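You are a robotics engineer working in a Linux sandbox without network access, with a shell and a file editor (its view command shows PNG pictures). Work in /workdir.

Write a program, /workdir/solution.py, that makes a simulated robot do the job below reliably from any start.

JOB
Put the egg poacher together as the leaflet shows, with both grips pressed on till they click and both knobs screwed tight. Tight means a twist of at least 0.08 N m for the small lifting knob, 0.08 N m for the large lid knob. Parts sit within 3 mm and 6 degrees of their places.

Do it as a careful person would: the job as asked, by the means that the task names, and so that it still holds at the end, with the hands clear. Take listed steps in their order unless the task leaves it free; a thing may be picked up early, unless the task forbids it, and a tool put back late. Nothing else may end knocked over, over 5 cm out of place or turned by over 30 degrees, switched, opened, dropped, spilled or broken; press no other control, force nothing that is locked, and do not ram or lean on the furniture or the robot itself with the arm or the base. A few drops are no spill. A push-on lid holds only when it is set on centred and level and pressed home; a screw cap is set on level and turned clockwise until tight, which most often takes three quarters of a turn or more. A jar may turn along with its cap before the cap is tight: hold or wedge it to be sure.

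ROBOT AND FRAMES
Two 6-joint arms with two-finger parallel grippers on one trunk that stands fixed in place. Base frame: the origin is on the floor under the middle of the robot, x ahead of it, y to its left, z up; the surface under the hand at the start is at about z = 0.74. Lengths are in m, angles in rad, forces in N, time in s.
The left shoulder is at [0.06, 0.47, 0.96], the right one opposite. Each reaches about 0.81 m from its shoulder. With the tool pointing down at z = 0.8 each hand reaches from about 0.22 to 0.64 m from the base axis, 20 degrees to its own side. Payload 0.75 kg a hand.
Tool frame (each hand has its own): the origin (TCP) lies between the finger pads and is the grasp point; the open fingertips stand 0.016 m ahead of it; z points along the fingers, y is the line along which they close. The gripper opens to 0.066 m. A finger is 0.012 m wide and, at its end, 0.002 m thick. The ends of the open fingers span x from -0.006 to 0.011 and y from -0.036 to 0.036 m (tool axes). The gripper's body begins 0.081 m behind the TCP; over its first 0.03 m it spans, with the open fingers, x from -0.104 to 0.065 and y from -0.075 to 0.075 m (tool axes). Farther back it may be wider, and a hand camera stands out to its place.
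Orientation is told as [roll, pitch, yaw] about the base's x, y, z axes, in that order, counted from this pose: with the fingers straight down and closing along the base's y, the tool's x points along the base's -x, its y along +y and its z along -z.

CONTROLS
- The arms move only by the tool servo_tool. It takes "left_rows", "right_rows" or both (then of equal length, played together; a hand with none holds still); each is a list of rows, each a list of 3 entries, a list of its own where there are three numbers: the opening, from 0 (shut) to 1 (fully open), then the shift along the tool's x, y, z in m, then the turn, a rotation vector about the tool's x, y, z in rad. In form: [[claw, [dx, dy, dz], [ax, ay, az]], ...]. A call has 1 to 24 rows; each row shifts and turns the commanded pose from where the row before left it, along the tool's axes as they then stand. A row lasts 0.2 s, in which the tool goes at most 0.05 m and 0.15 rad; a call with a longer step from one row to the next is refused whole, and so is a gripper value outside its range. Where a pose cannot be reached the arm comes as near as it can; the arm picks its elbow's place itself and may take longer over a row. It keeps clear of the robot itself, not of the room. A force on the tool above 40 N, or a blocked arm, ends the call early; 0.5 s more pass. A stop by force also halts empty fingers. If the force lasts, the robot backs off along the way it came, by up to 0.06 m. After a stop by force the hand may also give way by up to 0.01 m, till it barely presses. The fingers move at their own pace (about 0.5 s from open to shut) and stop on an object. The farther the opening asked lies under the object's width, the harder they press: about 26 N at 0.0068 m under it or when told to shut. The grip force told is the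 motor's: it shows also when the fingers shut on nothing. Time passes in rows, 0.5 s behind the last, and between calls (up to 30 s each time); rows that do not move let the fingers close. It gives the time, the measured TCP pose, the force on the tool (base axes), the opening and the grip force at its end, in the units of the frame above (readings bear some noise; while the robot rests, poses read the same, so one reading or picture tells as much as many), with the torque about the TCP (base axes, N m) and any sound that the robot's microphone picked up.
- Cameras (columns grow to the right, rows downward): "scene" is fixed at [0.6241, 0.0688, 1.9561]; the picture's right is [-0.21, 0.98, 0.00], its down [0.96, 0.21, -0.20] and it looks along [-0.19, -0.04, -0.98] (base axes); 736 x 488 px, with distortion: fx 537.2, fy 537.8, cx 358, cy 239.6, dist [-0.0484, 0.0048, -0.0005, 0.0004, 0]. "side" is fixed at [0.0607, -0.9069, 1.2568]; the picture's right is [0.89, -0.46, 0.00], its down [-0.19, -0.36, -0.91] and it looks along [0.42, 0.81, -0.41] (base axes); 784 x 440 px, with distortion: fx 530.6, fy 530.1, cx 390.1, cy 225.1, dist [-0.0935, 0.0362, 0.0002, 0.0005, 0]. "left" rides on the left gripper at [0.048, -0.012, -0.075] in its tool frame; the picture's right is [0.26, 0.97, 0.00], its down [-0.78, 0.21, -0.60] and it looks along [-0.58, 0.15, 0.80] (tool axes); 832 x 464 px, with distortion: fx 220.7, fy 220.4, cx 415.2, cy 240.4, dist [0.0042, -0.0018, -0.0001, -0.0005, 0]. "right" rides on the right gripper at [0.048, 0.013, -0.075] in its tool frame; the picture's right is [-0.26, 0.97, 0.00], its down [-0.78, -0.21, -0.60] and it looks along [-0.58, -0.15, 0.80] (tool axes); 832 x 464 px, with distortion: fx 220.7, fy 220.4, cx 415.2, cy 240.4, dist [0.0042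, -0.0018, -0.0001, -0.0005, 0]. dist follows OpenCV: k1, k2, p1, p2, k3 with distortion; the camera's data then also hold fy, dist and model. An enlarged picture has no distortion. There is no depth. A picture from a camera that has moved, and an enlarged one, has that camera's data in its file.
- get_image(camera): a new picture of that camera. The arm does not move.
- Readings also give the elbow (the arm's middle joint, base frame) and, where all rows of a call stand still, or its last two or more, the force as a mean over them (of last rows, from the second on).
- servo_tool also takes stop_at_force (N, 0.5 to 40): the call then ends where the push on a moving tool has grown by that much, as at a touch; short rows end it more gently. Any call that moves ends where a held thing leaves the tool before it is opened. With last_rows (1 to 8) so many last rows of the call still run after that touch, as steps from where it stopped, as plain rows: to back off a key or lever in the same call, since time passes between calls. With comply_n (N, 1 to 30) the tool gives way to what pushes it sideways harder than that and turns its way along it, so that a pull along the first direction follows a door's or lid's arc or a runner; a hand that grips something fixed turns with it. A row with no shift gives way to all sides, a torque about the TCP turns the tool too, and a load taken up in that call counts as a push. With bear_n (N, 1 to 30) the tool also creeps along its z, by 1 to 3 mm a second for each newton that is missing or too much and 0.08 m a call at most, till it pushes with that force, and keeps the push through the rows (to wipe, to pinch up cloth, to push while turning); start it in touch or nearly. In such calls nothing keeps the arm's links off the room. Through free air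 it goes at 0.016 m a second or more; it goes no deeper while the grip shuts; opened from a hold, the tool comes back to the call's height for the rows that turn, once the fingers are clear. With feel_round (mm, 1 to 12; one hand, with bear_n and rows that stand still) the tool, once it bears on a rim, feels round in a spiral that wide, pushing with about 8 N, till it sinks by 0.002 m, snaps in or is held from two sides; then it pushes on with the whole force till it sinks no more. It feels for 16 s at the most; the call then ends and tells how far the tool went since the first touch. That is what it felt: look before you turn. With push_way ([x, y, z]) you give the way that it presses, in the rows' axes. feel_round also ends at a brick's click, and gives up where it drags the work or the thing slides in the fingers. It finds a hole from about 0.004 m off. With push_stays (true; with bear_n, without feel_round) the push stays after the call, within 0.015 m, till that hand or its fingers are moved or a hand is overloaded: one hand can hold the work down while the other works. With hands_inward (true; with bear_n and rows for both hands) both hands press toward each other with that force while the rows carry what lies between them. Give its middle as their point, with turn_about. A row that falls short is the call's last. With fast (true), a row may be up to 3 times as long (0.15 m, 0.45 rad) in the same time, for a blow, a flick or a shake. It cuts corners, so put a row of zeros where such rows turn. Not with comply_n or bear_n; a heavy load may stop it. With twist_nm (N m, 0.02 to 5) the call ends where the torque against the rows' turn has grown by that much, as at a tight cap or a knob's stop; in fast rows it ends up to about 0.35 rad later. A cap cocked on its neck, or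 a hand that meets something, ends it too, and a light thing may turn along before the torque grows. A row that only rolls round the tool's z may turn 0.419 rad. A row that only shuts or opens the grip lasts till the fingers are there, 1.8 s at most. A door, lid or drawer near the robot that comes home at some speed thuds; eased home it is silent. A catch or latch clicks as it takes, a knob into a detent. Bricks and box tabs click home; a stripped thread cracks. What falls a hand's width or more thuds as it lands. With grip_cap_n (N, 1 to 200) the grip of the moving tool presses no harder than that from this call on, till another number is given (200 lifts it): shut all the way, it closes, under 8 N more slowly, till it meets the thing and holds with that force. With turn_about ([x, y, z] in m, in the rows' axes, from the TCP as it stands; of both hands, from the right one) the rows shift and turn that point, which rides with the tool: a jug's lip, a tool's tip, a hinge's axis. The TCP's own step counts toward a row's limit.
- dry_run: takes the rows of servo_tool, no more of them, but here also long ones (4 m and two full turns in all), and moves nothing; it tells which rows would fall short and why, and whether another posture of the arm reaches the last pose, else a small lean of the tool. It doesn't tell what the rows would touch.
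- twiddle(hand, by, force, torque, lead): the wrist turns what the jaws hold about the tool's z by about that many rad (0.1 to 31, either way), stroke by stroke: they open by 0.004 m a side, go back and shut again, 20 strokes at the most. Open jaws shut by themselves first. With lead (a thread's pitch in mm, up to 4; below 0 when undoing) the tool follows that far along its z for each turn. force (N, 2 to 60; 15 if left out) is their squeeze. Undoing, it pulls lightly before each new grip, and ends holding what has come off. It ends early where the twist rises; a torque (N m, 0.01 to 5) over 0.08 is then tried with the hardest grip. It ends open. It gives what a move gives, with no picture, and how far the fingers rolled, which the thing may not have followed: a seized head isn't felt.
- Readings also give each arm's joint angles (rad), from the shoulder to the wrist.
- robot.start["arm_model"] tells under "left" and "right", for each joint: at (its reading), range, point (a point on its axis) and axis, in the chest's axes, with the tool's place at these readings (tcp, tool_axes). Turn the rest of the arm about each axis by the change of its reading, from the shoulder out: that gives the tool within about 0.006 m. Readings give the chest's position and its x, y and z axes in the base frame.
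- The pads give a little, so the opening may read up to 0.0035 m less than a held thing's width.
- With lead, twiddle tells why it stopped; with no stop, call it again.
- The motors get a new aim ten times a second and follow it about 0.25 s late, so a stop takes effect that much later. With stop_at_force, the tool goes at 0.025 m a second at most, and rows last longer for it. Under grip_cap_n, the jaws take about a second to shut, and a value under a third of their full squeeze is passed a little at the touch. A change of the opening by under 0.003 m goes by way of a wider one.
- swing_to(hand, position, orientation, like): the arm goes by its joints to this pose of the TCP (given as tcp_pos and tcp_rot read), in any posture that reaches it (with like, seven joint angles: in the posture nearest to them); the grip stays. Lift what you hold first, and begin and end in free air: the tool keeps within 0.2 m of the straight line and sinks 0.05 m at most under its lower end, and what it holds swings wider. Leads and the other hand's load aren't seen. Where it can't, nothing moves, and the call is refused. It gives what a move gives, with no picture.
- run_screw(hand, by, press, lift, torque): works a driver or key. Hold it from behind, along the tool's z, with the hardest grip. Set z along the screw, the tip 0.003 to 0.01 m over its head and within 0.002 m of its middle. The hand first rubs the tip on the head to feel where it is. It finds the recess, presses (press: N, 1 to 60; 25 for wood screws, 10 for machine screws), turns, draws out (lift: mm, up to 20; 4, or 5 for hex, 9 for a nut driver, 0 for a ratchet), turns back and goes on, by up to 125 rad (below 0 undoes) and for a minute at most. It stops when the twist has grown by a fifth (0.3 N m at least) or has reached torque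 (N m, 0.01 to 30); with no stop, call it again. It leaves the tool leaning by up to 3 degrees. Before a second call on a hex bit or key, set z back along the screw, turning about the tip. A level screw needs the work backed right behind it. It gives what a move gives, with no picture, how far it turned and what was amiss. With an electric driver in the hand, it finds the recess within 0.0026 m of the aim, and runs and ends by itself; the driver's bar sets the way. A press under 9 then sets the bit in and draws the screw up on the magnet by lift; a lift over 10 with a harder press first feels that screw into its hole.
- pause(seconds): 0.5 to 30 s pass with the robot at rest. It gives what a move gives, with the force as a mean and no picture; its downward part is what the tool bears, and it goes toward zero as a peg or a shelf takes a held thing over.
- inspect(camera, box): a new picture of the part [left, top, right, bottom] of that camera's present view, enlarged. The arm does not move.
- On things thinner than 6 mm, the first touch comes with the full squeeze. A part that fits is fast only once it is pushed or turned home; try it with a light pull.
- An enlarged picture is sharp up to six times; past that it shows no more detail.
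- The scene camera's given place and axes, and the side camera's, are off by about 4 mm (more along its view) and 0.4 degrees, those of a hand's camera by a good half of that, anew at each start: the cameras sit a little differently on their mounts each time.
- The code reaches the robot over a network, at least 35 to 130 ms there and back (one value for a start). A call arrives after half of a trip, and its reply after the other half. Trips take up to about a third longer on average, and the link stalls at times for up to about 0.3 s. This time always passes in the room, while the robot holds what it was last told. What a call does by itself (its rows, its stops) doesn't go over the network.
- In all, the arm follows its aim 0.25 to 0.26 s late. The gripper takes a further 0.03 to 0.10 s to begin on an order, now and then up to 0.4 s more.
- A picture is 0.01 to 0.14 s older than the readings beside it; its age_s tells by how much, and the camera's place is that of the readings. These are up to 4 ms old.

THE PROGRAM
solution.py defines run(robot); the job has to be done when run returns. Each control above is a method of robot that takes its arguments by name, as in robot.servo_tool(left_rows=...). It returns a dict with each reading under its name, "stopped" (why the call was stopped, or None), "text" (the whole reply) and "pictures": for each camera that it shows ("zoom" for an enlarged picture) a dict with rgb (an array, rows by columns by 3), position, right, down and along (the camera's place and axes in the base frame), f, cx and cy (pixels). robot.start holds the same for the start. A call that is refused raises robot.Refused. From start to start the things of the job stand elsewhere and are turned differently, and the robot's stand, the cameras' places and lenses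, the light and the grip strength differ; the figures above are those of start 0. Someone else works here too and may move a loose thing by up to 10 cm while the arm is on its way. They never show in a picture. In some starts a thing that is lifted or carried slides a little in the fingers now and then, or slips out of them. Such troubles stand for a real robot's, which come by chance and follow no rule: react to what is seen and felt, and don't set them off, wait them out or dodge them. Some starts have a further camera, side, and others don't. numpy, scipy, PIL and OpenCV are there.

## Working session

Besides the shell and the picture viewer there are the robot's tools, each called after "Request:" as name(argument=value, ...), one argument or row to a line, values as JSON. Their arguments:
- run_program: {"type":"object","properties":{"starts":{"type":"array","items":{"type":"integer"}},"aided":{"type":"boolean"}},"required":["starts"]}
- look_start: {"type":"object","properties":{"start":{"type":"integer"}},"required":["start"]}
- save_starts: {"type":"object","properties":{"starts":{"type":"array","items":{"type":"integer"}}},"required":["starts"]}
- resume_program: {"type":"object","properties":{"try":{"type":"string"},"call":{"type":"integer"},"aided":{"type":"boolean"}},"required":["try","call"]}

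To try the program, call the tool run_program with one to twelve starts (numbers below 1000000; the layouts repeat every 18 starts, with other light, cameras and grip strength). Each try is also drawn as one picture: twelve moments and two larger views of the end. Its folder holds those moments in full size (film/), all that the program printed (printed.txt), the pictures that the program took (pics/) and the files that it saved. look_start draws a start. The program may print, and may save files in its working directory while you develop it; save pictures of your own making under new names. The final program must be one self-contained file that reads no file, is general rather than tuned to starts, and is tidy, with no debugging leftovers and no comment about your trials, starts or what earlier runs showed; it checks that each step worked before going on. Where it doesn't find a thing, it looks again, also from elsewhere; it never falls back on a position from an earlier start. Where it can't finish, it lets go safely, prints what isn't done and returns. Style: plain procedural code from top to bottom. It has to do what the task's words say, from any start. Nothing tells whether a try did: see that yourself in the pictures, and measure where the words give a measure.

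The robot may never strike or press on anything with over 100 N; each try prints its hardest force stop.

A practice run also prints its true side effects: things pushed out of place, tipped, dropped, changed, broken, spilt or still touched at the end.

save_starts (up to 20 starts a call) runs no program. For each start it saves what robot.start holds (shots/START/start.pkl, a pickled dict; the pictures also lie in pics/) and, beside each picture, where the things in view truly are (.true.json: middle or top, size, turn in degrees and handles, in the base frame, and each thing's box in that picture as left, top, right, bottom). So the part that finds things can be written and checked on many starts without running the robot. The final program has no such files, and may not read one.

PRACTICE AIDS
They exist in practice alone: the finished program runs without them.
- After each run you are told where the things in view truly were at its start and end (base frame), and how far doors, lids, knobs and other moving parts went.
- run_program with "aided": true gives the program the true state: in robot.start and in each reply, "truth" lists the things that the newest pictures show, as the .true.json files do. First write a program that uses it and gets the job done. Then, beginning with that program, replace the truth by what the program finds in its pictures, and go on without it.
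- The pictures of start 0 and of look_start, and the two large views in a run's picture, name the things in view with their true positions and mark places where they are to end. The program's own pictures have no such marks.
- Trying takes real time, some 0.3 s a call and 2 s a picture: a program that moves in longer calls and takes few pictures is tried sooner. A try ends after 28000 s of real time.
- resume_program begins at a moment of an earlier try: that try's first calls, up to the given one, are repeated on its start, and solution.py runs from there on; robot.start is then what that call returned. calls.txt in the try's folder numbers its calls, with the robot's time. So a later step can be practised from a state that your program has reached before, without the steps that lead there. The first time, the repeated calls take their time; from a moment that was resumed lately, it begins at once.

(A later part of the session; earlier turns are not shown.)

```bash
cd /workdir && cat src/d_filter.py src/e_vision.py
```

```text
# ---------------------------------------------------------------- what is believed about the world

CUPS = [f"cup {n}" for n in range(1, 7)]
GRIPS = ["grip 1", "grip 2"]
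KNOBS = ["small knob", "large knob"]
LARGE = ["pan", "plate", "lid"]
FASTENED = GRIPS + KNOBS
THINGS = ["board"] + LARGE + GRIPS + CUPS + KNOBS
KIND = {name: name.rstrip(" 123456") for name in THINGS}

# An arm's errors, six numbers each: its joints' offsets, their sag, and a rest at the tool that changes as it moves.
OFFSET_SPREAD = np.array([1.0, 1.5, 2.0, 2.5, 2.5, 3.0]) * DEG
SAG_SPREAD = np.array([0.01, 0.25, 0.25, 0.2, 0.2, 0.1]) * DEG
REST_SPREAD = np.repeat([0.4 * MM, 0.12 * DEG], 3)

SIZES = {name: 6 for name in THINGS + ["scene", "left camera", "right camera", "left base", "right base"]}
SIZES.update(left=18, right=18)
SLOT = {name: slice(end - size, end) for (name, size), end in zip(SIZES.items(), np.cumsum(list(SIZES.values())))}
COUNT = sum(SIZES.values())

# How far a thing may stray unseen: standing loose, when it is gripped or let go, and sliding in the fingers.
LOOSE = np.array([2 * MM, 2 * MM, 0.2 * MM, 0.1 * DEG, 0.1 * DEG, 2 * DEG])
HANDLED = np.repeat([1.2 * MM, 2.5 * DEG], 3)
SLIDING = np.array([3 * MM, 0.3 * MM, 3 * MM, 1 * DEG, 6 * DEG, 1 * DEG])

belief = {}


def start_belief(start):
    belief.update(value={}, holder=dict.fromkeys(THINGS), lost={}, cov=np.zeros((COUNT, COUNT)), reading=start,
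                  joints={hand: read_joints(start, hand) for hand in HANDS})
    believe("scene", camera_pose(start["pictures"]["scene"]), [5 * MM, 5 * MM, 10 * MM] + [0.5 * DEG] * 3)
    for hand in HANDS:
        mount = inverse(read_pose(start, hand)) @ camera_pose(start["pictures"][hand])
        believe(hand + " camera", mount, [2.5 * MM] * 3 + [0.25 * DEG] * 3, hand)
        believe(hand + " base", frame(SHOULDER[hand]), [4 * MM] * 3 + [0.25 * DEG] * 3)
        believe(hand, np.zeros(18), np.r_[OFFSET_SPREAD, SAG_SPREAD, REST_SPREAD])
        # The joints' errors turn the tool by degrees but shift it by millimetres only.
        filter_update(locate(hand)[1][:3], np.zeros(3), np.full(3, 7 * MM))


def believe(name, value, spread, holder=None):
    """Starts afresh on one entry. The pose of a thing with a holder counts in that hand's or part's frame."""
    belief["value"][name], belief["holder"][name] = value, holder
    belief["cov"][SLOT[name]] = 0
    belief["cov"][:, SLOT[name]] = 0
    doubt(name, spread)


def doubt(name, spread):
    belief["cov"][SLOT[name], SLOT[name]] += np.diag(np.square(spread))


def snapshot():
    return {key: belief[key].copy() for key in ("value", "holder", "cov")}


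def recall(saved):
    belief.update({key: entry.copy() for key, entry in saved.items()})


def known(names=THINGS):
    return [name for name in names if name in belief["value"]]


def forget(name):
    belief["lost"][name] = pose_of(name)
    belief["holder"][name] = None
    del belief["value"][name]


def riders(name):
    """All that a hand or a part carries, directly or not."""
    return [rider for other in known() if belief["holder"][other] == name for rider in (other, *riders(other))]


def take_reading(reading):
    """Takes new joint readings; the farther an arm has gone, the less is known of the rest of its error."""
    belief["reading"] = reading
    for hand in HANDS:
        joints = read_joints(reading, hand)
        keep = 0.93 * np.exp(-length(joints - belief["joints"][hand]))
        rest = slice(SLOT[hand].stop - 6, SLOT[hand].stop)
        belief["joints"][hand] = joints
        belief["value"][hand] = belief["value"][hand] * np.repeat([1, 1, keep], 6)
        belief["cov"][rest] *= keep
        belief["cov"][:, rest] *= keep
        belief["cov"][rest, rest] += np.diag(REST_SPREAD ** 2) * (1 - keep ** 2)


def joint_loads(hand, joints):
    """How hard the arm's weight turns each joint, as a share of the most that it can."""
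    points, ways, tool = arm_chain(hand, joints)
    masses = [(1, 0.8, (points[1] + 2 * points[2]) / 3), (2, 0.75, (points[2] + points[3]) / 2),
              (5, 0.6, carry(tool, [-0.015, 0, -0.1]))]
    torques = [sum(mass * np.cross(at - point, -UP) @ way for last, mass, at in masses if last >= joint)
               for joint, (point, way) in enumerate(zip(points, ways))]
    return np.array(torques) / [1, 0.85, 0.35, 0.06, 0.06, 0.009]


def joint_errors(hand, joints):
    errors = belief["value"][hand]
    return errors[:6] + errors[6:12] * joint_loads(hand, joints)


def base_error(hand):
    return belief["value"][hand + " base"] @ frame(-SHOULDER[hand])


def locate_tool(hand):
    joints = belief["joints"][hand]
    bent = joints + joint_errors(hand, joints)
    pose = nudged(base_error(hand) @ arm_chain(hand, bent)[2], belief["value"][hand][12:])
    slope, jacobian = np.zeros((6, COUNT)), arm_jacobian(hand, bent)
    slope[:, SLOT[hand]] = np.c_[jacobian, jacobian * joint_loads(hand, joints), np.eye(6)]
    slope[:, SLOT[hand + " base"]] = lever(pose[:3, 3] - SHOULDER[hand])
    return pose, slope


def joints_for(hand, pose):
    """What the joints read when the tool truly is at this pose."""
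    bent = solve_arm(hand, inverse(base_error(hand)) @ nudged(pose, -belief["value"][hand][12:]))
    return bent - joint_errors(hand, bent)


def locate(name):
    """The pose of a hand, camera or thing in the world, and how it changes with the filter's numbers."""
    if name in HANDS:
        return locate_tool(name)
    pose, slope, axes = belief["value"][name], np.zeros((6, COUNT)), np.eye(3)
    if belief["holder"][name]:
        holder, slope = locate(belief["holder"][name])
        pose, axes = holder @ pose, holder[:3, :3]
        slope = lever(pose[:3, 3] - holder[:3, 3]) @ slope
    slope[:, SLOT[name]] = np.kron(np.eye(2), axes)
    return pose, slope


def pose_of(name):
    return locate(name)[0]


def place_of(name):
    return pose_of(name)[:3, 3]


def hand_over(name, holder, spread):
    """From now on the part rides with this hand or part, or with none."""
    pose, slope = locate(name)
    if holder:
        base, base_slope = locate(holder)
        slope = np.kron(np.eye(2), base[:3, :3].T) @ (slope - lever(pose[:3, 3] - base[:3, 3]) @ base_slope)
        pose = inverse(base) @ pose
    mapping = np.eye(COUNT)
    mapping[SLOT[name]] = slope
    belief["cov"] = mapping @ belief["cov"] @ mapping.T
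    belief["value"][name], belief["holder"][name] = pose, holder
    doubt(name, spread)


def changed(values, change):
    return {name: value + change[SLOT[name]] if name in HANDS else nudged(value, change[SLOT[name]])
            for name, value in values.items()}


def filter_gain(slope, weight):
    """The gain for measurements of slope @ state whose inverse covariance is weight."""
    spread = belief["cov"] @ slope.T
    return np.linalg.solve((np.eye(len(slope)) + weight @ slope @ spread).T, spread.T).T


def filter_narrow(gain, slope, weight):
    cov = belief["cov"] - gain @ weight @ slope @ belief["cov"]
    belief["cov"] = (cov + cov.T) / 2


def filter_update(slope, misses, spread):
    weight = np.diag(1 / np.square(spread))
    gain = filter_gain(slope, weight)
    belief["value"] = changed(belief["value"], gain @ weight @ misses)
    filter_narrow(gain, slope, weight)


# ---------------------------------------------------------------- fitting outlines to pictures

WAYS = 8
POOR_FIT = 0.5
NUDGED = np.array([4 * MM, 4 * MM, 2 * MM, 2 * DEG, 2 * DEG, 4 * DEG])
RANDOM = np.random.default_rng(0)


def camera_pose(picture):
    axes = Rotation.from_matrix(np.c_[picture["right"], picture["down"], picture["along"]]).as_matrix()
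    return frame(picture["position"], axes)


def make_shot(camera, picture):
    image = cv2.GaussianBlur(np.float32(picture["rgb"]), (0, 0), 0.8)
    red, green, blue = np.moveaxis(image + 4, 2, 0)
    tints = {"yellow": np.clip((np.log(green / blue) - 1.5 * np.abs(np.log(red / green)) - 0.14) / 0.2, 0, 1),
             "red": np.clip((0.66 - green / red) / 0.12, 0, 1) * np.clip((blue / green - 0.62) / 0.12, 0, 1),
             "grey": np.clip((blue / red - 0.62) / 0.24, 0, 0.5), "light": 3 * np.log(red)}
    return {"camera": camera if camera == "scene" else camera + " camera", "image": image, "tints": tints,
            "focal": np.array([picture["f"], picture.get("fy", picture["f"])]),
            "centre": np.array([picture["cx"], picture["cy"]]), "dist": np.array(picture.get("dist", np.zeros(5))),
            "size": np.array(image.shape[1::-1])}


def project(shot, points):
    """Pixels of points in the camera's frame."""
    x, y = np.clip(points[..., :2] / np.maximum(points[..., 2:], 1e-4), -2.5, 2.5).T
    k1, k2, p1, p2, k3 = shot["dist"]
    r2 = np.minimum(x * x + y * y, 1.2 * np.sum((shot["size"] / 2 / shot["focal"]) ** 2))
    scale = 1 + r2 * (k1 + r2 * (k2 + r2 * k3))
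    bent = [x * scale + 2 * p1 * x * y + p2 * (r2 + 2 * x * x), y * scale + 2 * p2 * x * y + p1 * (r2 + 2 * y * y)]
    return np.array(bent).T * shot["focal"] + shot["centre"]


def inside(shot, pixels, border=4):
    return np.all((pixels >= border) & (pixels < shot["size"] - border), -1)


def sample(image, pixels):
    pixels = np.float32(pixels)
    return cv2.remap(image, pixels[..., 0], pixels[..., 1], cv2.INTER_LINEAR, borderMode=cv2.BORDER_REPLICATE)


def scenery():
    """Pose, its slope and shape of all that can show in a picture."""
    forms = {name: SHAPES[KIND[name]] for name in known()}
    forms.update({hand: fingers(belief["reading"][hand + "_grip_width"]) for hand in HANDS})
    return {name: (*locate(name), form) for name, form in forms.items()}


def arm_balls(hand, joints, tool):
    """Middles and radii of balls that enclose an arm and its hand, all but the fingers."""
    points = arm_chain(hand, joints)[0]
    links = np.r_[np.linspace(points[1], points[2], 7), np.linspace(points[2], points[3], 7)]
    body = [(0, y, -0.075) for y in (-0.06, -0.03, 0, 0.03, 0.06)] + [(0.045, 0, -0.075)]
    body += [(x, 0, -0.11) for x in (-0.085, -0.045, 0)] + [(0, 0, -0.15)]
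    return np.r_[links, carry(tool, body)], np.repeat([0.055, 0.034, 0.045], [14, 9, 1])


def hidden_by_arms(shot, scene, eye, points):
    hidden = np.zeros(len(points), bool)
    rays = points - eye
    for hand in HANDS:
        middles, radii = arm_balls(hand, belief["joints"][hand], scene[hand][0])
        if shot["camera"] == hand + " camera":
            middles, radii = middles[:14], radii[:14]
        nearest = np.clip(rays @ (middles - eye).T / np.sum(rays ** 2, 1)[:, None], 0, 1)
        hidden |= np.any(length(eye + nearest[..., None] * rays[:, None] - middles) < radii, 1)
    return hidden


def visible_lines(shot, names):
    """For each name, the points of its lines that should show in the picture, in its own frame."""
    scene, camera = scenery(), pose_of(shot["camera"])
    eye, lines = camera[:3, 3], {}
    for name in names:
        pose, _, form = scene[name]
        own_eye = carry(inverse(pose), eye)
        middle = carry(inverse(camera) @ pose, form["middle"])
        spacing = 6 * max(middle[2], 0.07) / shot["focal"][0]
        points, ways, outs, outline = shape_lines(form, own_eye, spacing)
        seen = carry(inverse(camera) @ pose, points)
        keep = np.flatnonzero((seen[:, 2] > 0.02) & inside(shot, project(shot, seen)))
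        keep = keep[~shape_hides(form, own_eye, points[keep] + 0.4 * MM * outs[keep])]
        for other, (other_pose, _, other_form) in scene.items():
            if other not in (name, "board") and len(keep):
                spots = carry(inverse(other_pose) @ pose, points[keep] + 1.5 * MM * unit(own_eye - points[keep]))
                keep = keep[~shape_hides(other_form, carry(inverse(other_pose), eye), spots,
                                         1.2 * MM if other in HANDS else -1.5 * MM)]
        keep = keep[~hidden_by_arms(shot, scene, eye, carry(pose, points[keep]))]
        if len(keep) >= 6:
            lines[name] = {"points": points[keep], "ways": ways[keep], "outs": outs[keep], "outline": outline[keep],
                           "tint": form["tint"], "share": len(keep) / len(points)}
    return lines


def draw_lines(shot, lines):
    """Adds to the lines their pixels and normals as now believed, and how the pixels move with the thing."""
    camera, camera_slope = locate(shot["camera"])
    for name, line in lines.items():
        pose, slope = locate(name)
        view = inverse(camera) @ pose
        seen = carry(view, line["points"])
        pixels = project(shot, seen)
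        flow = np.stack([(project(shot, seen + 1e-5 * axis) - pixels) / 1e-5 for axis in camera[:3, :3]], 2)
        along, out = (np.einsum("nij,nj->ni", flow, line[key] @ pose[:3, :3].T) for key in ("ways", "outs"))
        normals = unit(along[:, ::-1] * [1, -1])
        normals *= np.where(np.sum(normals * out, 1) < 0, -1, 1)[:, None]
        arms = line["points"] @ pose[:3, :3].T
        flow = np.dstack([flow, np.cross(arms[:, None], flow)])
        line.update(pixels=pixels, normals=normals, flow=flow, across=np.einsum("ni,nij->nj", normals, flow),
                    slope=slope - lever(pose[:3, 3] - camera[:3, 3]) @ camera_slope,
                    noise=np.hypot(0.45, 0.15 * MM * shot["focal"][0] / np.maximum(seen[:, 2], 0.02)))


def edge_maps(shot):
    """For each of WAYS directions, how clearly each pixel lies on an edge that faces that way (0 to 255)."""
    if "edges" not in shot:
        image = shot["image"]
        soft = cv2.GaussianBlur(image, (0, 0), 2.5)
        light = soft.mean(2, keepdims=True) + 20
        dx, dy = (cv2.Sobel(image - 0.7 * soft, -1, *order, scale=1 / 8) / light for order in ((1, 0), (0, 1)))
        xx, xy, yy = np.sum(dx * dx, 2), np.sum(dx * dy, 2), np.sum(dy * dy, 2)
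        total = xx + yy + 1e-9
        strength = 255 * total / (total + 0.04 ** 2)
        shot["edges"] = [np.uint8(strength * np.clip((float(np.cos(a)) * (xx - yy) + float(np.sin(a)) * 2 * xy)
                                                     / total * 2.2 - 1.1, 0, 1))
                         for a in np.arange(WAYS) * 2 * np.pi / WAYS]
    return shot["edges"]


def near_edge_maps(shot, reach):
    size = 2 * int(reach) + 1
    return np.array([cv2.blur(cv2.dilate(edges, np.ones((size, size), np.uint8)), (size, size))
                     for edges in edge_maps(shot)])


def line_scores(shot, maps, pixels, normals, tint, outline, reach):
    """How well each point of each trial placing (trials by points by 2) lies on an edge of the right kind."""
    def index(spots):
        spots = np.clip(np.rint(spots), 0, shot["size"] - 1).astype(np.int32)
        return spots[..., 1], spots[..., 0]

    ways = np.rint(np.arctan2(normals[..., 1], normals[..., 0]) * WAYS / np.pi).astype(int) % WAYS
    scores = maps[(ways, *index(pixels))] / np.float32(255)
    if tint:
        step = (reach + 1) * normals
        fall = shot["tints"][tint][index(pixels - step)] - shot["tints"][tint][index(pixels + step)]
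        scores = scores + fall.clip(-1, 1) * outline
    return scores * inside(shot, pixels, 1)


def edge_profiles(shot, line, reach):
    """Looks across each point of a line, in half pixels; gives where the edges lie, how strong and how clear."""
    steps = np.arange(-reach - 1.5, reach + 1.6, 0.5)
    spots = line["pixels"][:, None] + steps[:, None] * line["normals"][:, None]
    along = line["normals"][:, None, ::-1] * [1.5, -1.5]
    before, middle, after = (sample(shot["image"], spots + k * along) for k in (-1, 0, 1))
    colours = (before + middle + after) / 3
    light = colours.mean((1, 2))[:, None] + 20
    change = length(colours[:, 2:] - colours[:, :-2]) / light
    sideways = length(after - before)[:, 2:-2] / 3 / light
    low, peak, high = change[:, :-2], change[:, 1:-1], change[:, 2:]
    clear = peak ** 2 / (peak ** 2 + 0.04 ** 2) * (peak >= low) * (peak > high) * (sideways < 0.6 * peak)
    return steps[2:-2] + 0.25 * np.clip((high - low) / np.maximum(2 * peak - low - high, 1e-9), -1, 1), peak, clear


def doubtful_modes(lines):
    """The changes of the belief, each of one standard deviation, that move the lines most, and by how many pixels."""
    values, vectors = eigh(belief["cov"], driver="ev")
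    root = vectors * np.sqrt(values.clip(0))
    moves = np.concatenate([line["across"] @ (line["slope"] @ root) for line in lines.values()])
    modes = eigh(moves.T @ moves, driver="ev")[1]
    sizes = np.percentile(np.abs(moves @ modes), 97, axis=0) + 1e-9
    chosen = np.argsort(-sizes)[:np.clip(np.sum(sizes > 0.7), 1, 14)]
    return root @ modes[:, chosen], sizes[chosen]


def search_widely(shot, lines, modes, sizes):
    """Tries many mixtures of the modes, from coarse to fine, and returns the one that fits the picture best."""
    picks = {name: RANDOM.permutation(len(line["pixels"]))[:max(360 // len(lines), 40)] for name, line in lines.items()}
    flows = {name: np.float32(line["flow"][picks[name]] @ (line["slope"] @ modes)) for name, line in lines.items()}
    trials = np.r_[np.zeros((1, len(sizes))), 1.2 * RANDOM.standard_normal((1500, len(sizes)))]
    reach = np.clip(sizes.max() / 2, 2, 16)
    for _ in range(int(np.log(reach) / np.log(1.6)) + 2):
        maps = near_edge_maps(shot, reach)
        scores = np.hstack([line_scores(shot, maps, np.float32(line["pixels"][picks[name]])
                                        + np.moveaxis(flows[name] @ np.float32(trials.T), 2, 0),
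                                        np.float32(line["normals"][picks[name]]), line["tint"],
                                        line["outline"][picks[name]], reach) for name, line in lines.items()])
        best = trials[np.argsort(0.004 * np.sum(trials ** 2, 1) - scores.mean(1))[:40]]
        steps = np.minimum(reach / sizes / np.sqrt(len(sizes)) * 1.5, 0.6)
        trials = np.r_[best, np.repeat(best, 14, 0) + steps * RANDOM.standard_normal((560, len(sizes)))]
        reach = max(reach / 1.6, 1)
    return best[0]


def search_nearby(shot, lines, modes, sizes, mixture):
    """Lets many mixtures near the one that is drawn slide onto their nearest edges, and returns the best."""
    across = np.concatenate([line["across"] @ line["slope"] @ modes for line in lines.values()])
    noise = np.concatenate([line["noise"] for line in lines.values()])
    places, _, clear = (np.concatenate(part) for part in zip(*(edge_profiles(shot, line, 18) for line in lines.values())))
    below = np.maximum.accumulate(np.where(clear > 0.3, places, -99), 1)
    above = np.minimum.accumulate(np.where(clear > 0.3, places, 99)[:, ::-1], 1)[:, ::-1]
    nearest, clear = np.where(places - below < above - places, below, above), cv2.dilate(clear, np.ones((1, 7)))
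    trials = mixture + RANDOM.standard_normal((120, len(sizes))) * np.minimum(6 / sizes, 1.2) * RANDOM.random((120, 1))
    trials[0] = mixture
    for reach in (5, 4, 3, 2, 1.5, 1):
        moved = trials @ across.T - across @ mixture
        index = np.arange(len(across)), np.clip(np.rint(2 * moved).astype(int) + places.shape[1] // 2, 0,
                                                places.shape[1] - 1)
        misses = nearest[index] - moved
        weights = 1 / (1 + (misses / np.maximum(reach, 2 * noise)) ** 2) ** 2
        normal = (weights[:, None] * across.T) @ across + 4 * np.eye(len(sizes))
        trials = trials + np.linalg.solve(normal, ((weights * misses) @ across - 4 * trials)[..., None])[..., 0]
    return trials[np.argmax(np.sum(weights * clear[index], 1) - 0.5 * np.sum(trials ** 2, 1))]


def line_equations(shot, line, reach):
    """The normal equations for a small change of the thing's pose that lays its lines on the picture's edges."""
    places, peak, clear = edge_profiles(shot, line, reach)
    pick = np.arange(len(places)), np.argmax(clear * peak ** 0.3 * np.exp(-0.7 * (places / reach) ** 2), 1)
    misses, clear, noise = places[pick], clear[pick], line["noise"]
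    weights = clear * inside(shot, line["pixels"]) / (1 + (misses / np.maximum(2 * noise, reach / 2.5)) ** 2) ** 2
    line["on edge"] = (clear > 0.3) & (np.abs(misses) < 2.5 * noise)
    weights = weights / noise ** 2 / (2 + weights.sum() / 40)
    return line["across"].T @ (weights[:, None] * line["across"]), line["across"].T @ (weights * misses)


def fit_lines(shot, names):
    """Fits the named things to a picture, updates the belief with those that fit, and returns their lines."""
    prior = belief["value"]
    lines = visible_lines(shot, names)
    if not lines:
        return lines
    draw_lines(shot, lines)
    modes, sizes = doubtful_modes(lines)
    mixture = search_widely(shot, lines, modes, sizes) if sizes.max() > 3 else 0 * sizes
    belief["value"] = changed(prior, modes @ mixture)
    draw_lines(shot, lines)
    change = modes @ search_nearby(shot, lines, modes, sizes, mixture)
    belief["value"] = changed(prior, change)
    lines = visible_lines(shot, names)
    for count, reach in enumerate((3, 2.5, 2.5, 2.5)):
        draw_lines(shot, lines)
        equations = {name: line_equations(shot, line, reach) for name, line in lines.items()}
        used = [name for name in lines if count == 0 or lines[name]["on edge"].mean() >= POOR_FIT]
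        if not used:
            belief["value"] = prior
            return lines
        slope = np.concatenate([lines[name]["slope"] for name in used])
        weight = block_diag(*[equations[name][0] for name in used])
        gain = filter_gain(slope, weight)
        change = gain @ (np.concatenate([equations[name][1] for name in used]) + weight @ slope @ change)
        belief["value"] = changed(prior, change)
    filter_narrow(gain, slope, weight)
    return lines


def fit_of(name, *views, unseen=0.0):
    """The share of the lines of a part, and of what it carries, that lie on edges."""
    found = [view[part]["on edge"] for view in views for part in (name, *riders(name))
             if part in view and view[part]["share"] > 0.15]
    return np.concatenate(found).mean() if sum(map(len, found)) > 12 else unseen


def try_fit(shot, name):
    """How well and where a part fits the picture; the belief stays as it is."""
    before = snapshot()
    fit, value = fit_of(name, fit_lines(shot, [name, *riders(name)])), belief["value"][name]
    recall(before)
    return fit, value


def observe(shot, names):
    """Like fit_lines, but a part that fits clearly better a little way off is taken to have shifted."""
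    before = snapshot()
    lines = fit_lines(shot, names)
    after, shifts = snapshot(), {}
    for name in [name for name in THINGS if name in lines and fit_of(name, lines, unseen=1) < 0.75]:
        holder = belief["holder"][name]
        if holder in THINGS and name in FASTENED or any(name in riders(base) for base in shifts):
            continue
        doubt(name, 2 * SLIDING if holder in HANDS else 2 * LOOSE if name == "pan" else NUDGED)
        fit, value = try_fit(shot, name)
        if fit > max(fit_of(name, lines) + 0.12, 0.65):
            shifts[name] = value
        recall(after)
    if not shifts:
        return lines
    recall(before)
    for name, value in shifts.items():
        belief["value"][name] = value
        doubt(name, LOOSE if name == "pan" else NUDGED / 2)
    return fit_lines(shot, names)
```

```bash
cd /workdir && cat src/f_motion.py src/g_plan.py
```

```text
# ---------------------------------------------------------------- moving

STIFFNESS = np.array([43.0, 265.0, 227.0, 40.0, 37.0, 10.4])
FULL_REACH = 0.59
ROW_SHIFT, ROW_TURN = 0.049, 0.148
TRAVEL_Z = 0.925
ROOM_WIDTH = 0.6

drive = {}


def start_drive(robot):
    """Keeps for each hand its aim and opening, which way its joints last turned and how they hang off their aim."""
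    drive.update(robot=robot, heard="", lenses={camera: make_shot(camera, robot.start["pictures"][camera])
                                                for camera in ("scene", *HANDS)})
    for hand in HANDS:
        drive[hand] = {"aim": read_pose(robot.start, hand), "opening": FULL_OPENING, "way": np.zeros(6),
                       "hang": np.zeros(6), "touching": False}


def tool_pose(place, yaw=0.0, lean=(0.0, 0.0)):
    return frame(place, turn([*lean, 0]) @ turn_z(yaw) @ TOOL_DOWN)


def tool_numbers(hand, pose):
    """Place, yaw and lean of a tool pose; the yaw is counted so that the wrist never passes its stop."""
    axis = np.cross(UP, -pose[:3, 2])
    lean = unit(axis) * np.arctan2(length(axis), -pose[2, 2])
    joints = solve_arm(hand, pose)
    near = joints[0] - joints[5] - joints[3] * np.cos(joints[4])
    return np.r_[pose[:3, 3], near + wrapped(heading(turn(-lean) @ pose[:3, :3] @ TOOL_DOWN) - near), lean[:2]]


def straight_path(hand, start, end, step):
    a, b = tool_numbers(hand, start), tool_numbers(hand, end)
    count = int(max(length((b - a)[:3]) / step, length((b - a)[3:]) / 0.13)) + 1
    return [tool_pose(c[:3], c[3], c[4:]) for c in np.linspace(a, b, count + 1)[1:]]


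def within_reach(hand, pose):
    wrist = wrist_offset(hand, pose)
    excess = length(wrist[:2]) - np.sqrt(FULL_REACH ** 2 - wrist[2] ** 2)
    return shifted(pose, -max(excess, 0) * unit(wrist * [1, 1, 0]))


def play(hand, aims, opening=None, **options):
    """Sets the opening, if one is given, and then sends the hand's aim through these poses."""
    state, still = drive[hand], [[0.0] * 3, [0.0] * 3]
    rows = [] if opening is None else [still]
    state["opening"] = state["opening"] if opening is None else min(opening, FULL_OPENING)
    for aim in aims:
        change = gap(state["aim"], aim)
        count = int(max(length(change[:3]) / ROW_SHIFT, length(change[3:]) / ROW_TURN)) + 1
        for _ in range(count):
            rows.append((change.reshape(2, 3) / count @ state["aim"][:3, :3]).tolist())
            state["aim"] = nudged(state["aim"], change / count)
    rows = [[float(state["opening"] / FULL_OPENING), *row] for row in rows + [still]]
    for first in range(0, len(rows), 24):
        reply = drive["robot"].servo_tool(**options, **{hand + "_rows": rows[first:first + 24]})
        take_reading(reply)
        drive["heard"] += "".join(line for line in reply["text"].splitlines() if "heard" in line)
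        if reply["stopped"]:
            state.update(aim=read_pose(reply, hand), way=np.zeros(6), touching=True)
            if "torque grew" not in reply["stopped"]:
                raise Mishap(reply["stopped"])
            break
    return reply


def joint_lags(hand, joints):
    """How far each joint trails its aim under the arm's weight, and how much farther by friction while it turns."""
    load = abs(joint_loads(hand, joints)[1])
    return np.array([0, -1.7, 0.9, 0, -0.5, 0]) * load * DEG, np.array([0.2, 0.1 + 0.72 * load, 0.28, 0.06, 0.04, 0.1]) * DEG


def follow(hand, track, push=None, **options):
    """Leads the joints along a track, aiming past it by what weight, friction and a downward push (N) take up."""
    state, joints, aims = drive[hand], belief["joints"][hand], []
    if not state["touching"]:
        sag, friction = joint_lags(hand, joints)
        state["hang"] = wrapped(solve_arm(hand, state["aim"]) - joints) - sag - friction * state["way"]
    for before, after in zip([joints] + track, track):
        state["way"] = np.clip(state["way"] + (after - before) / (0.04 * DEG), -1, 1)
        sag, friction = joint_lags(hand, after)
        give = arm_jacobian(hand, after)[2] * (push or 0) / STIFFNESS
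        aims.append(arm_chain(hand, after + state["hang"] + sag + friction * state["way"] - give)[2])
    state["touching"] = push is not None
    return play(hand, aims, **options)


def joint_change(hand, goal, point):
    """How to turn the joints to reach the goal, best at this point of the world.

    The three big joints stick, so the wrist does the work wherever they would have to turn back only a little.
    """
    joints = belief["joints"][hand]
    change = joints_for(hand, goal) - joints
    stuck = (change * drive[hand]["way"] <= 0) & (np.abs(change) < [0.2 * DEG, 0.12 * DEG, 0.8 * DEG, 0, 0, 0])
    slope = np.diag([1, 1, 0.7, 0.04, 0.04, 0.04]) @ lever(point - goal[:3, 3]) @ arm_jacobian(hand, joints + change)
    change[~stuck] += np.linalg.lstsq(np.r_[slope[:, ~stuck], 0.02 * np.eye(6)[:, ~stuck]],
                                      np.r_[slope[:, stuck] @ change[stuck], np.zeros(6)], rcond=None)[0]
    return change * ~stuck


def go(hand, goal, step=0.03, point=None, **options):
    joints = belief["joints"][hand]
    end = joints + joint_change(hand, goal, goal[:3, 3] if point is None else point)
    path = straight_path(hand, arm_chain(hand, joints)[2], arm_chain(hand, end)[2], step)
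    return follow(hand, [solve_arm(hand, pose) for pose in path], **options)


def settle(hand, goal, tolerance, point=None):
    """Goes to the goal and corrects until the point, which rides with the hand, is within the tolerance."""
    point = goal[:3, 3] if point is None else point
    for _ in range(6):
        miss, change = carry(pose_of(hand) @ inverse(goal), point) - point, gap(pose_of(hand), goal)
        if length(miss * [1, 1, 0.7]) < tolerance and length(change[3:]) < 1.5 * DEG or push_felt(hand) > 12:
            break
        go(hand, goal if length(miss) > 4 * MM else nudged(pose_of(hand), 0.7 * change), 0.012, point)


def off_walls(pose):
    if "board" not in known():
        return pose
    sides = carry(pose, hand_solids(FULL_OPENING)["corners"])[..., 1] - place_of("board")[1]
    return shifted(pose, [0, min(ROOM_WIDTH - sides.max(), 0) + max(-ROOM_WIDTH - sides.min(), 0), 0])


def travel(hand, goal, height=TRAVEL_Z, **options):
    """Rises till the tool is at this height, crosses over and comes down to the goal."""
    start, goal = pose_of(hand), within_reach(hand, goal)
    first, second = (within_reach(hand, shifted(pose, max(height - pose[2, 3], 0) * UP)) for pose in (start, goal))
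    rise, cross, sink = (straight_path(hand, a, b, 0.035) if length(gap(a, b)) > 0.1 * MM else []
                         for a, b in ((start, first), (first, second), (second, goal)))
    return follow(hand, [joints_for(hand, pose) for pose in [*rise, *map(off_walls, cross), *sink]], **options)


def park(hand, place=(0.2, 0.3, 1.02)):
    place = np.array(place) * [1, SIDE[hand], 1]
    x, y, _ = place - SHOULDER[hand]
    if length(place_of(hand) - place) > 0.03:
        travel(hand, tool_pose(place, np.arctan2(y, x)), 0.96)


def grip_width(hand):
    return belief["reading"][hand + "_grip_width"]


def push_felt(hand):
    return belief["reading"][hand + "_force"][2]


def look(camera):
    return make_shot(camera, drive["robot"].get_image(camera=camera)["pictures"][camera])


def look_closely(camera, point, radius):
    """An enlarged picture of what is within the radius around a point."""
    lens = drive["lenses"][camera]
    middle = carry(inverse(pose_of(lens["camera"])), point)
    size = np.clip(2 * radius * lens["focal"][1] / max(middle[2], MM) / lens["size"][1], 1 / 6, 0.9) * lens["size"]
    corner = np.clip(project(lens, middle) - size / 2, 0, lens["size"] - size)
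    reply = drive["robot"].inspect(camera=camera, box=[int(edge) for edge in (*corner, *(corner + size))])
    return make_shot(camera, reply["pictures"]["zoom"])


def close_up(camera, name, pose):
    form = SHAPES[KIND[name]]
    return look_closely(camera, carry(pose, form["middle"]), form["radius"] + 0.015)


# ---------------------------------------------------------------- choosing a hand and a hold

FINGERTIP = np.array([3.4, 0, 15.5]) * MM
EASY, USABLE = 4, 40
LID_DOME = lathe([(115, 21), (90, 33), (60, 42), (30, 47), (10, 48)])

# How each kind of part is held when it stands upright, lies on its side (its x up) or is upside down:
# the x and z of the fingers' ends in its frame and its width there (mm), and the yaws that the hand may have.
ROUND, ACROSS, ALONG = range(0, 360, 15), (-90, 90), (0, 180)
HOLDS = {"plate": [(0, 5, 19.6, ROUND)],
         "lid": [(0, 50.5, 21.6, ROUND)],
         "grip": [(0, 6, 26, ACROSS), (-3, 11, 22, ACROSS), (0, 16, 26, ACROSS)],
         "cup": [(31, 34, 3.7, ACROSS), (31, 34, 3.7, ACROSS), (0, 25, 57.5, ALONG)],
         "small knob": [(0, 12, 26, ROUND), (-6, 16, 26, ALONG), (0, 21, 26, ALONG)],
         "large knob": [(0, 12.5, 40, ROUND), (-6, 17, 40, ALONG), (0, 23, 40, ALONG)]}

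# The tilts (degrees) from which a part that is let go comes to rest in each of these three ways.
RESTS = {"plate": [(0,)], "lid": [(0,)], "grip": [(0, 40), (90, 122), (180,)], "cup": [(0, 45, -45), (), (164,)],
         "small knob": [(0, 15), (90, -90), (180,)], "large knob": [(0, 15), (90, -90), (180,)]}

CELL = 3 * MM
MAP_CORNER, MAP_SIZE = np.array([0.0, -0.75]), np.array([330, 500])


def surface_points(lathes, blocks, spacing=5 * MM):
    points = []
    for part in lathes:
        for radius, height in part["points"]:
            angles = np.linspace(0, 2 * np.pi, int(2 * np.pi * radius / spacing) + 2)
            points.append(part["at"] + np.c_[radius * np.cos(angles), radius * np.sin(angles), height + 0 * angles])
    for part in blocks:
        corners = part["corners"] + 0.8 * part["rounding"] * BLOCK_SIGNS
        points += [np.linspace(corners[a], corners[b], int(length(corners[a] - corners[b]) / spacing) + 2)
                   for a, b, _, _ in BLOCK_EDGES]
    return np.concatenate(points)


SURFACES = {kind: surface_points([*form["lathes"]] + [LID_DOME] * (kind == "lid"), form["blocks"])
            for kind, form in SHAPES.items()}


def sheet_points(corners, spacing):
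    """Points all over a face with four corners, given row by row."""
    a, b, c, d = np.asarray(corners, float)
    across, down = (int(max(length(q - p), length(s - r)) / spacing) + 2 for p, q, r, s in ((a, b, c, d), (a, c, b, d)))
    return np.linspace(np.linspace(a, b, across), np.linspace(c, d, across), down).reshape(-1, 3)


@functools.lru_cache
def skin(kind):
    """Points all over a part, dense enough to fill the cells of the relief."""
    form, spacing, points = SHAPES[kind], 0.7 * CELL, []
    for part in [*form["lathes"]] + [LID_DOME] * (kind == "lid"):
        profile = [point for a, b in zip(part["points"], part["points"][1:])
                   for point in np.linspace(a, b, int(length(b - a) / spacing) + 2)]
        points.append(surface_points([dict(part, points=profile)], [], spacing))
        for hole in part["holes"]:
            points[-1] = points[-1][length(points[-1][:, :2] - np.array(hole) * MM) > HOLE_RADIUS * MM]
    for part in form["blocks"]:
        points += [sheet_points((part["corners"] + part["rounding"] * BLOCK_SIGNS)[face], spacing) for face in BLOCK_FACES]
    return np.concatenate(points)


def standing(*skipped):
    """The known things that no hand holds, but for the skipped ones and what they carry."""
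    apart = [*skipped] + [rider for name in (*HANDS, *skipped) for rider in riders(name)]
    return [name for name in known() if name not in apart]


def cells(points):
    index = np.clip(np.rint((points[..., :2] - MAP_CORNER) / CELL), 0, MAP_SIZE - 1).astype(int)
    return index[..., 0], index[..., 1]


def relief(names, widening):
    """A map of the height of the table with these things on it, their edges moved out (or in) by so many cells."""
    heights = np.full(MAP_SIZE, TABLE_Z)
    for name in names:
        points = carry(pose_of(name), skin(KIND[name]))
        np.maximum.at(heights, cells(points), BOARD_Z if name == "board" else points[:, 2])
    brush = cv2.getStructuringElement(cv2.MORPH_ELLIPSE, 2 * (2 * abs(widening) + 1,))
    return (cv2.dilate if widening > 0 else cv2.erode)(heights, brush)


def obstacles(*skipped):
    """Points on the parts, the robot's stand, the leaflet and what may stand beside the table; and the relief."""
    x, y, _ = place_of("board")
    room = [grid((0.08, 0.18), (-0.6, 0.6), 0.835),
            np.r_[grid([x + 0.19], (y - 0.3, y + 0.3), TABLE_Z), grid([x + 0.29], (y - 0.3, y + 0.3), 0.99)]]
    room += [np.r_[grid((0.1, 0.75), [wall], TABLE_Z), grid((0.1, 0.75), [wall], 1.04)]
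             for wall in (y - ROOM_WIDTH, y + ROOM_WIDTH)]
    points = [sheet_points(corners, 0.018) for corners in room]
    points += [carry(pose_of(name), SURFACES[KIND[name]]) for name in standing(*skipped)]
    return np.concatenate(points), relief(standing(*skipped), -2)


def clearance(pose, width, around):
    """How far the fingers, and how far the rest of a hand at this pose, stay from the obstacles around."""
    points, solids = carry(inverse(pose), around[0]), hand_solids(width)
    points = points[np.abs(points + 0.1 * UP).max(1) < 0.13]
    corners = carry(pose, solids["corners"])
    room = np.minimum((solids["normals"] @ points.T - solids["offsets"][..., None]).max(1).min(1, initial=1),
                      np.min(corners[..., 2] - around[1][cells(corners)], 1))
    return room[solids["tracked"]].min(), room[~solids["tracked"]].min()


def strain(hand, pose):
    """How awkward a pose is for the arm: 0 is easy, and 1 is as far as it should go."""
    joints, wrist = solve_arm(hand, pose) - belief["value"][hand][:6], wrist_offset(hand, pose)
    stop = np.minimum(joints - JOINT_LOW, JOINT_HIGH - joints).min()
    return max(0, (length(wrist) - 0.53) / 0.055, 1.3 - stop / (30 * DEG), 1.6 - joints[4] / (20 * DEG),
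               (0.22 - length(wrist[:2])) / 0.1, abs(joints[3]) / (40 * DEG) - 1.5)


def backed(pose, distance):
    """The tool's pose drawn back as nearly straight up as its fingers allow."""
    return shifted(pose, distance * unit(UP - pose[2, 1] * pose[:3, 1]))


def pose_cost(hand, pose, width, around, hover):
    """How bad it is to come down to this pose from the hover height; below 1 is good."""
    if pose[2, 2] > -0.3 or length(wrist_offset(hand, pose)) > FULL_REACH:
        return np.inf
    worst = max(strain(hand, pose), strain(hand, backed(pose, hover)) - 0.15)
    if worst > 1.15:
        return np.inf
    tips, body = clearance(pose, width, around)
    tight = max(0, 1.3 - tips / (3 * MM), 1.3 - body / (14 * MM))
    return worst ** 2 + tight ** 2 + 60 * max(worst - 1, tight - 1, 0)


def posture(name):
    """0 if the part stands upright, 1 if it lies on its side, 2 if it is upside down."""
    quarters = tilt(pose_of(name)) / (np.pi / 2)
    return 0 if name in LARGE else 2 * round(quarters / 2) if name in CUPS else round(quarters)


def width_of(name):
    holder = belief["holder"][name]
    return drive[holder]["load width"] if holder in HANDS else HOLDS[KIND[name]][posture(name)][2] * MM


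def hold_pose(kind, yaw, pitch, quarters=0):
    """The tool's pose in the frame of a part that it holds; with a positive pitch it leans to its camera's side."""
    (x, z, _, _), upright = HOLDS[kind][quarters], turn([0, quarters * np.pi / 2, 0])
    axes = upright @ turn_z(yaw) @ TOOL_DOWN @ turn([0, -pitch, 0])
    return frame(([x, 0, z] + 5 * abs(np.sin(pitch)) * upright[:, 2]) * MM - axes @ FINGERTIP, axes)


def hold_choices(name):
    """Each hand and hold in which the part can be moved now, with what that hold costs by itself."""
    if belief["holder"][name] in HANDS:
        return [(belief["holder"][name], inverse(belief["value"][name]), 0)]
    kind, quarters = KIND[name], posture(name)
    return [(hand, hold_pose(kind, yaw * DEG, pitch * DEG, quarters), (pitch / 60) ** 2)
            for hand in HANDS for yaw in HOLDS[kind][quarters][3] for pitch in range(-30, 60, 5)]


def hold_costs(name, holds, poses, spare):
    """The cost of each hold (columns) with the part at each pose (rows) and the fingers opened by spare."""
    around, width, costs = obstacles(name), width_of(name) + spare, {}

    def cost(hand, pose):
        key = (hand, *np.round(pose[:3].ravel(), 3))
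        if key not in costs:
            costs[key] = pose_cost(hand, pose, width, around, 0.04)
        return costs[key]

    return np.array([[cost(hand, pose @ hold) + own for hand, hold, own in holds] for pose in poses])


def usable_holds(name):
    """The holds in which the part can be taken from where it is, with what that costs."""
    holds = hold_choices(name)
    if belief["holder"][name] in HANDS:
        return holds
    costs = hold_costs(name, holds, [pose_of(name)], 8 * MM)[0]
    return [(hand, hold, cost) for (hand, hold, _), cost in zip(holds, costs) if cost < USABLE]


def plan_move(name, goals, biases=0):
    """The best way to bring a part to one of several poses: its cost, the hand, the hold and that pose's index."""
    holds = usable_holds(name)
    if not holds:
        return np.inf, None, None, None
    costs = hold_costs(name, holds, goals, 4 * MM)
    index, choice = np.unravel_index(np.argmin(costs + np.reshape(biases, (-1, 1))), costs.shape)
    return costs[index, choice], *holds[choice][:2], index


def free_spots(name):
    """Places on the board with room for the part, the roomiest first."""
    free = np.uint8(relief(standing(name), 1) < BOARD_Z + MM)
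    spots, chosen = carry(pose_of("board"), grid(np.linspace(-0.11, 0.07, 7), np.linspace(-0.38, 0.38, 27))), []
    rooms = cv2.distanceTransform(free, cv2.DIST_L2, 5)[cells(spots)] * CELL - SHAPES[KIND[name]]["radius"]
    for index in np.argsort(-rooms):
        if not chosen or rooms[index] > 5 * MM and length(spots[index] - spots[chosen]).min() > 0.07:
            chosen.append(index)
    return [(*spots[index, :2], BOARD_Z) for index in chosen[:8]]


def rest_poses(name, tilts):
    """Poses with these tilts in which the part can be let go just over the board."""
    rests = [frame(axes=turn([0, -tip * DEG, 0])) for tip in tilts]
    for rest in rests:
        rest[2, 3] = 2 * MM * (tilt(rest) > 0) - carry(rest, SURFACES[KIND[name]])[:, 2].min()
    return [frame(spot, turn_z(yaw * DEG)) @ rest for spot in free_spots(name) for yaw in range(0, 360, 30)
            for rest in rests]


def plan_rest(name, seats=()):
    """The best way to put a part on the board: more upright than now, or else where it can be taken on to a seat.

    Returns its cost, the hand, the hold and the pose in which to let go.
    """
    rests, onward = RESTS[KIND[name]], 0
    if posture(name):
        seats = rest_poses(name, sum(rests[:posture(name)], ()))
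        cost, hand, hold, index = plan_move(name, seats, [2 * tilt(seat) for seat in seats])
        if cost < 3 * EASY:
            return cost, hand, hold, seats[index]
    held = belief["holder"][name] in HANDS
    goals = rest_poses(name, sum(rests, ()) if held else rests[posture(name)][:1])
    if seats and not held:
        holds = hold_choices(name)
        costs = hold_costs(name, holds, seats, 4 * MM).min(0)
        holds = [(*holds[index][:2], costs[index]) for index in np.argsort(costs)[:12]]
        onward = hold_costs(name, holds, goals, 8 * MM).min(1).clip(max=USABLE)
    cost, hand, hold, index = plan_move(name, goals, onward + np.array([4 * tilt(goal) for goal in goals]))
    return cost, hand, hold, goals[index or 0]


def plan_view(name, way):
    """The best hand and tool pose for a look at a part from this direction, and the cost."""
    around, marks, plans = obstacles(), carry(pose_of(name), SURFACES[KIND[name]][::7]), []
    for hand, yaw, lean in itertools.product(HANDS, np.radians(range(0, 360, 20)), (0, 0.5)):
        mount = belief["value"][hand + " camera"]
        axes = turn_z(yaw) @ TOOL_DOWN @ turn([0, -lean, 0])
        pose = frame(marks.mean(0) + 0.19 * unit(way) - axes @ mount[:3, 3], axes)
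        seen = carry(inverse(pose @ mount), marks)
        unseen = np.any(np.abs(seen[:, :2]) > seen[:, 2:] * [1.3, 0.85], 1) | shape_hides(
            fingers(FULL_OPENING), mount[:3, 3], carry(inverse(pose), marks), 3 * MM)
        plans.append((pose_cost(hand, pose, FULL_OPENING, around, 0) + 8 * unseen.mean()
                      + 0.1 * length(solve_arm(hand, pose) - belief["joints"][hand]), hand, pose))
    return min(plans, key=lambda plan: plan[0])


def plan_strokes(name):
    """The longest stroke that turns a mounted knob: the hand, its pitch, and its yaw at the start and at the end."""
    around, width, centre, plans = obstacles(name), width_of(name) + 14 * MM, frame(place_of(name)), []
    for hand, pitch in itertools.product(HANDS, np.radians(range(15, 60, 5))):
        toward = place_of(name) - SHOULDER[hand]
        yaws = np.arctan2(toward[1], toward[0]) + np.radians(range(75, -76, -5))
        free = [pose_cost(hand, centre @ hold_pose(name, yaw, pitch), width, around, 0) < 1.1 for yaw in yaws]
        for good, group in itertools.groupby(zip(free, yaws), lambda pair: pair[0]):
            span = [yaw for _, yaw in group]
            plans += [(span[0] - span[-1] - 0.9 * pitch, hand, pitch, span[0], span[-1])] * int(good and len(span) > 6)
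    if not plans:
        raise Mishap(f"no hand can turn the {name}")
    return max(plans)[1:]
```

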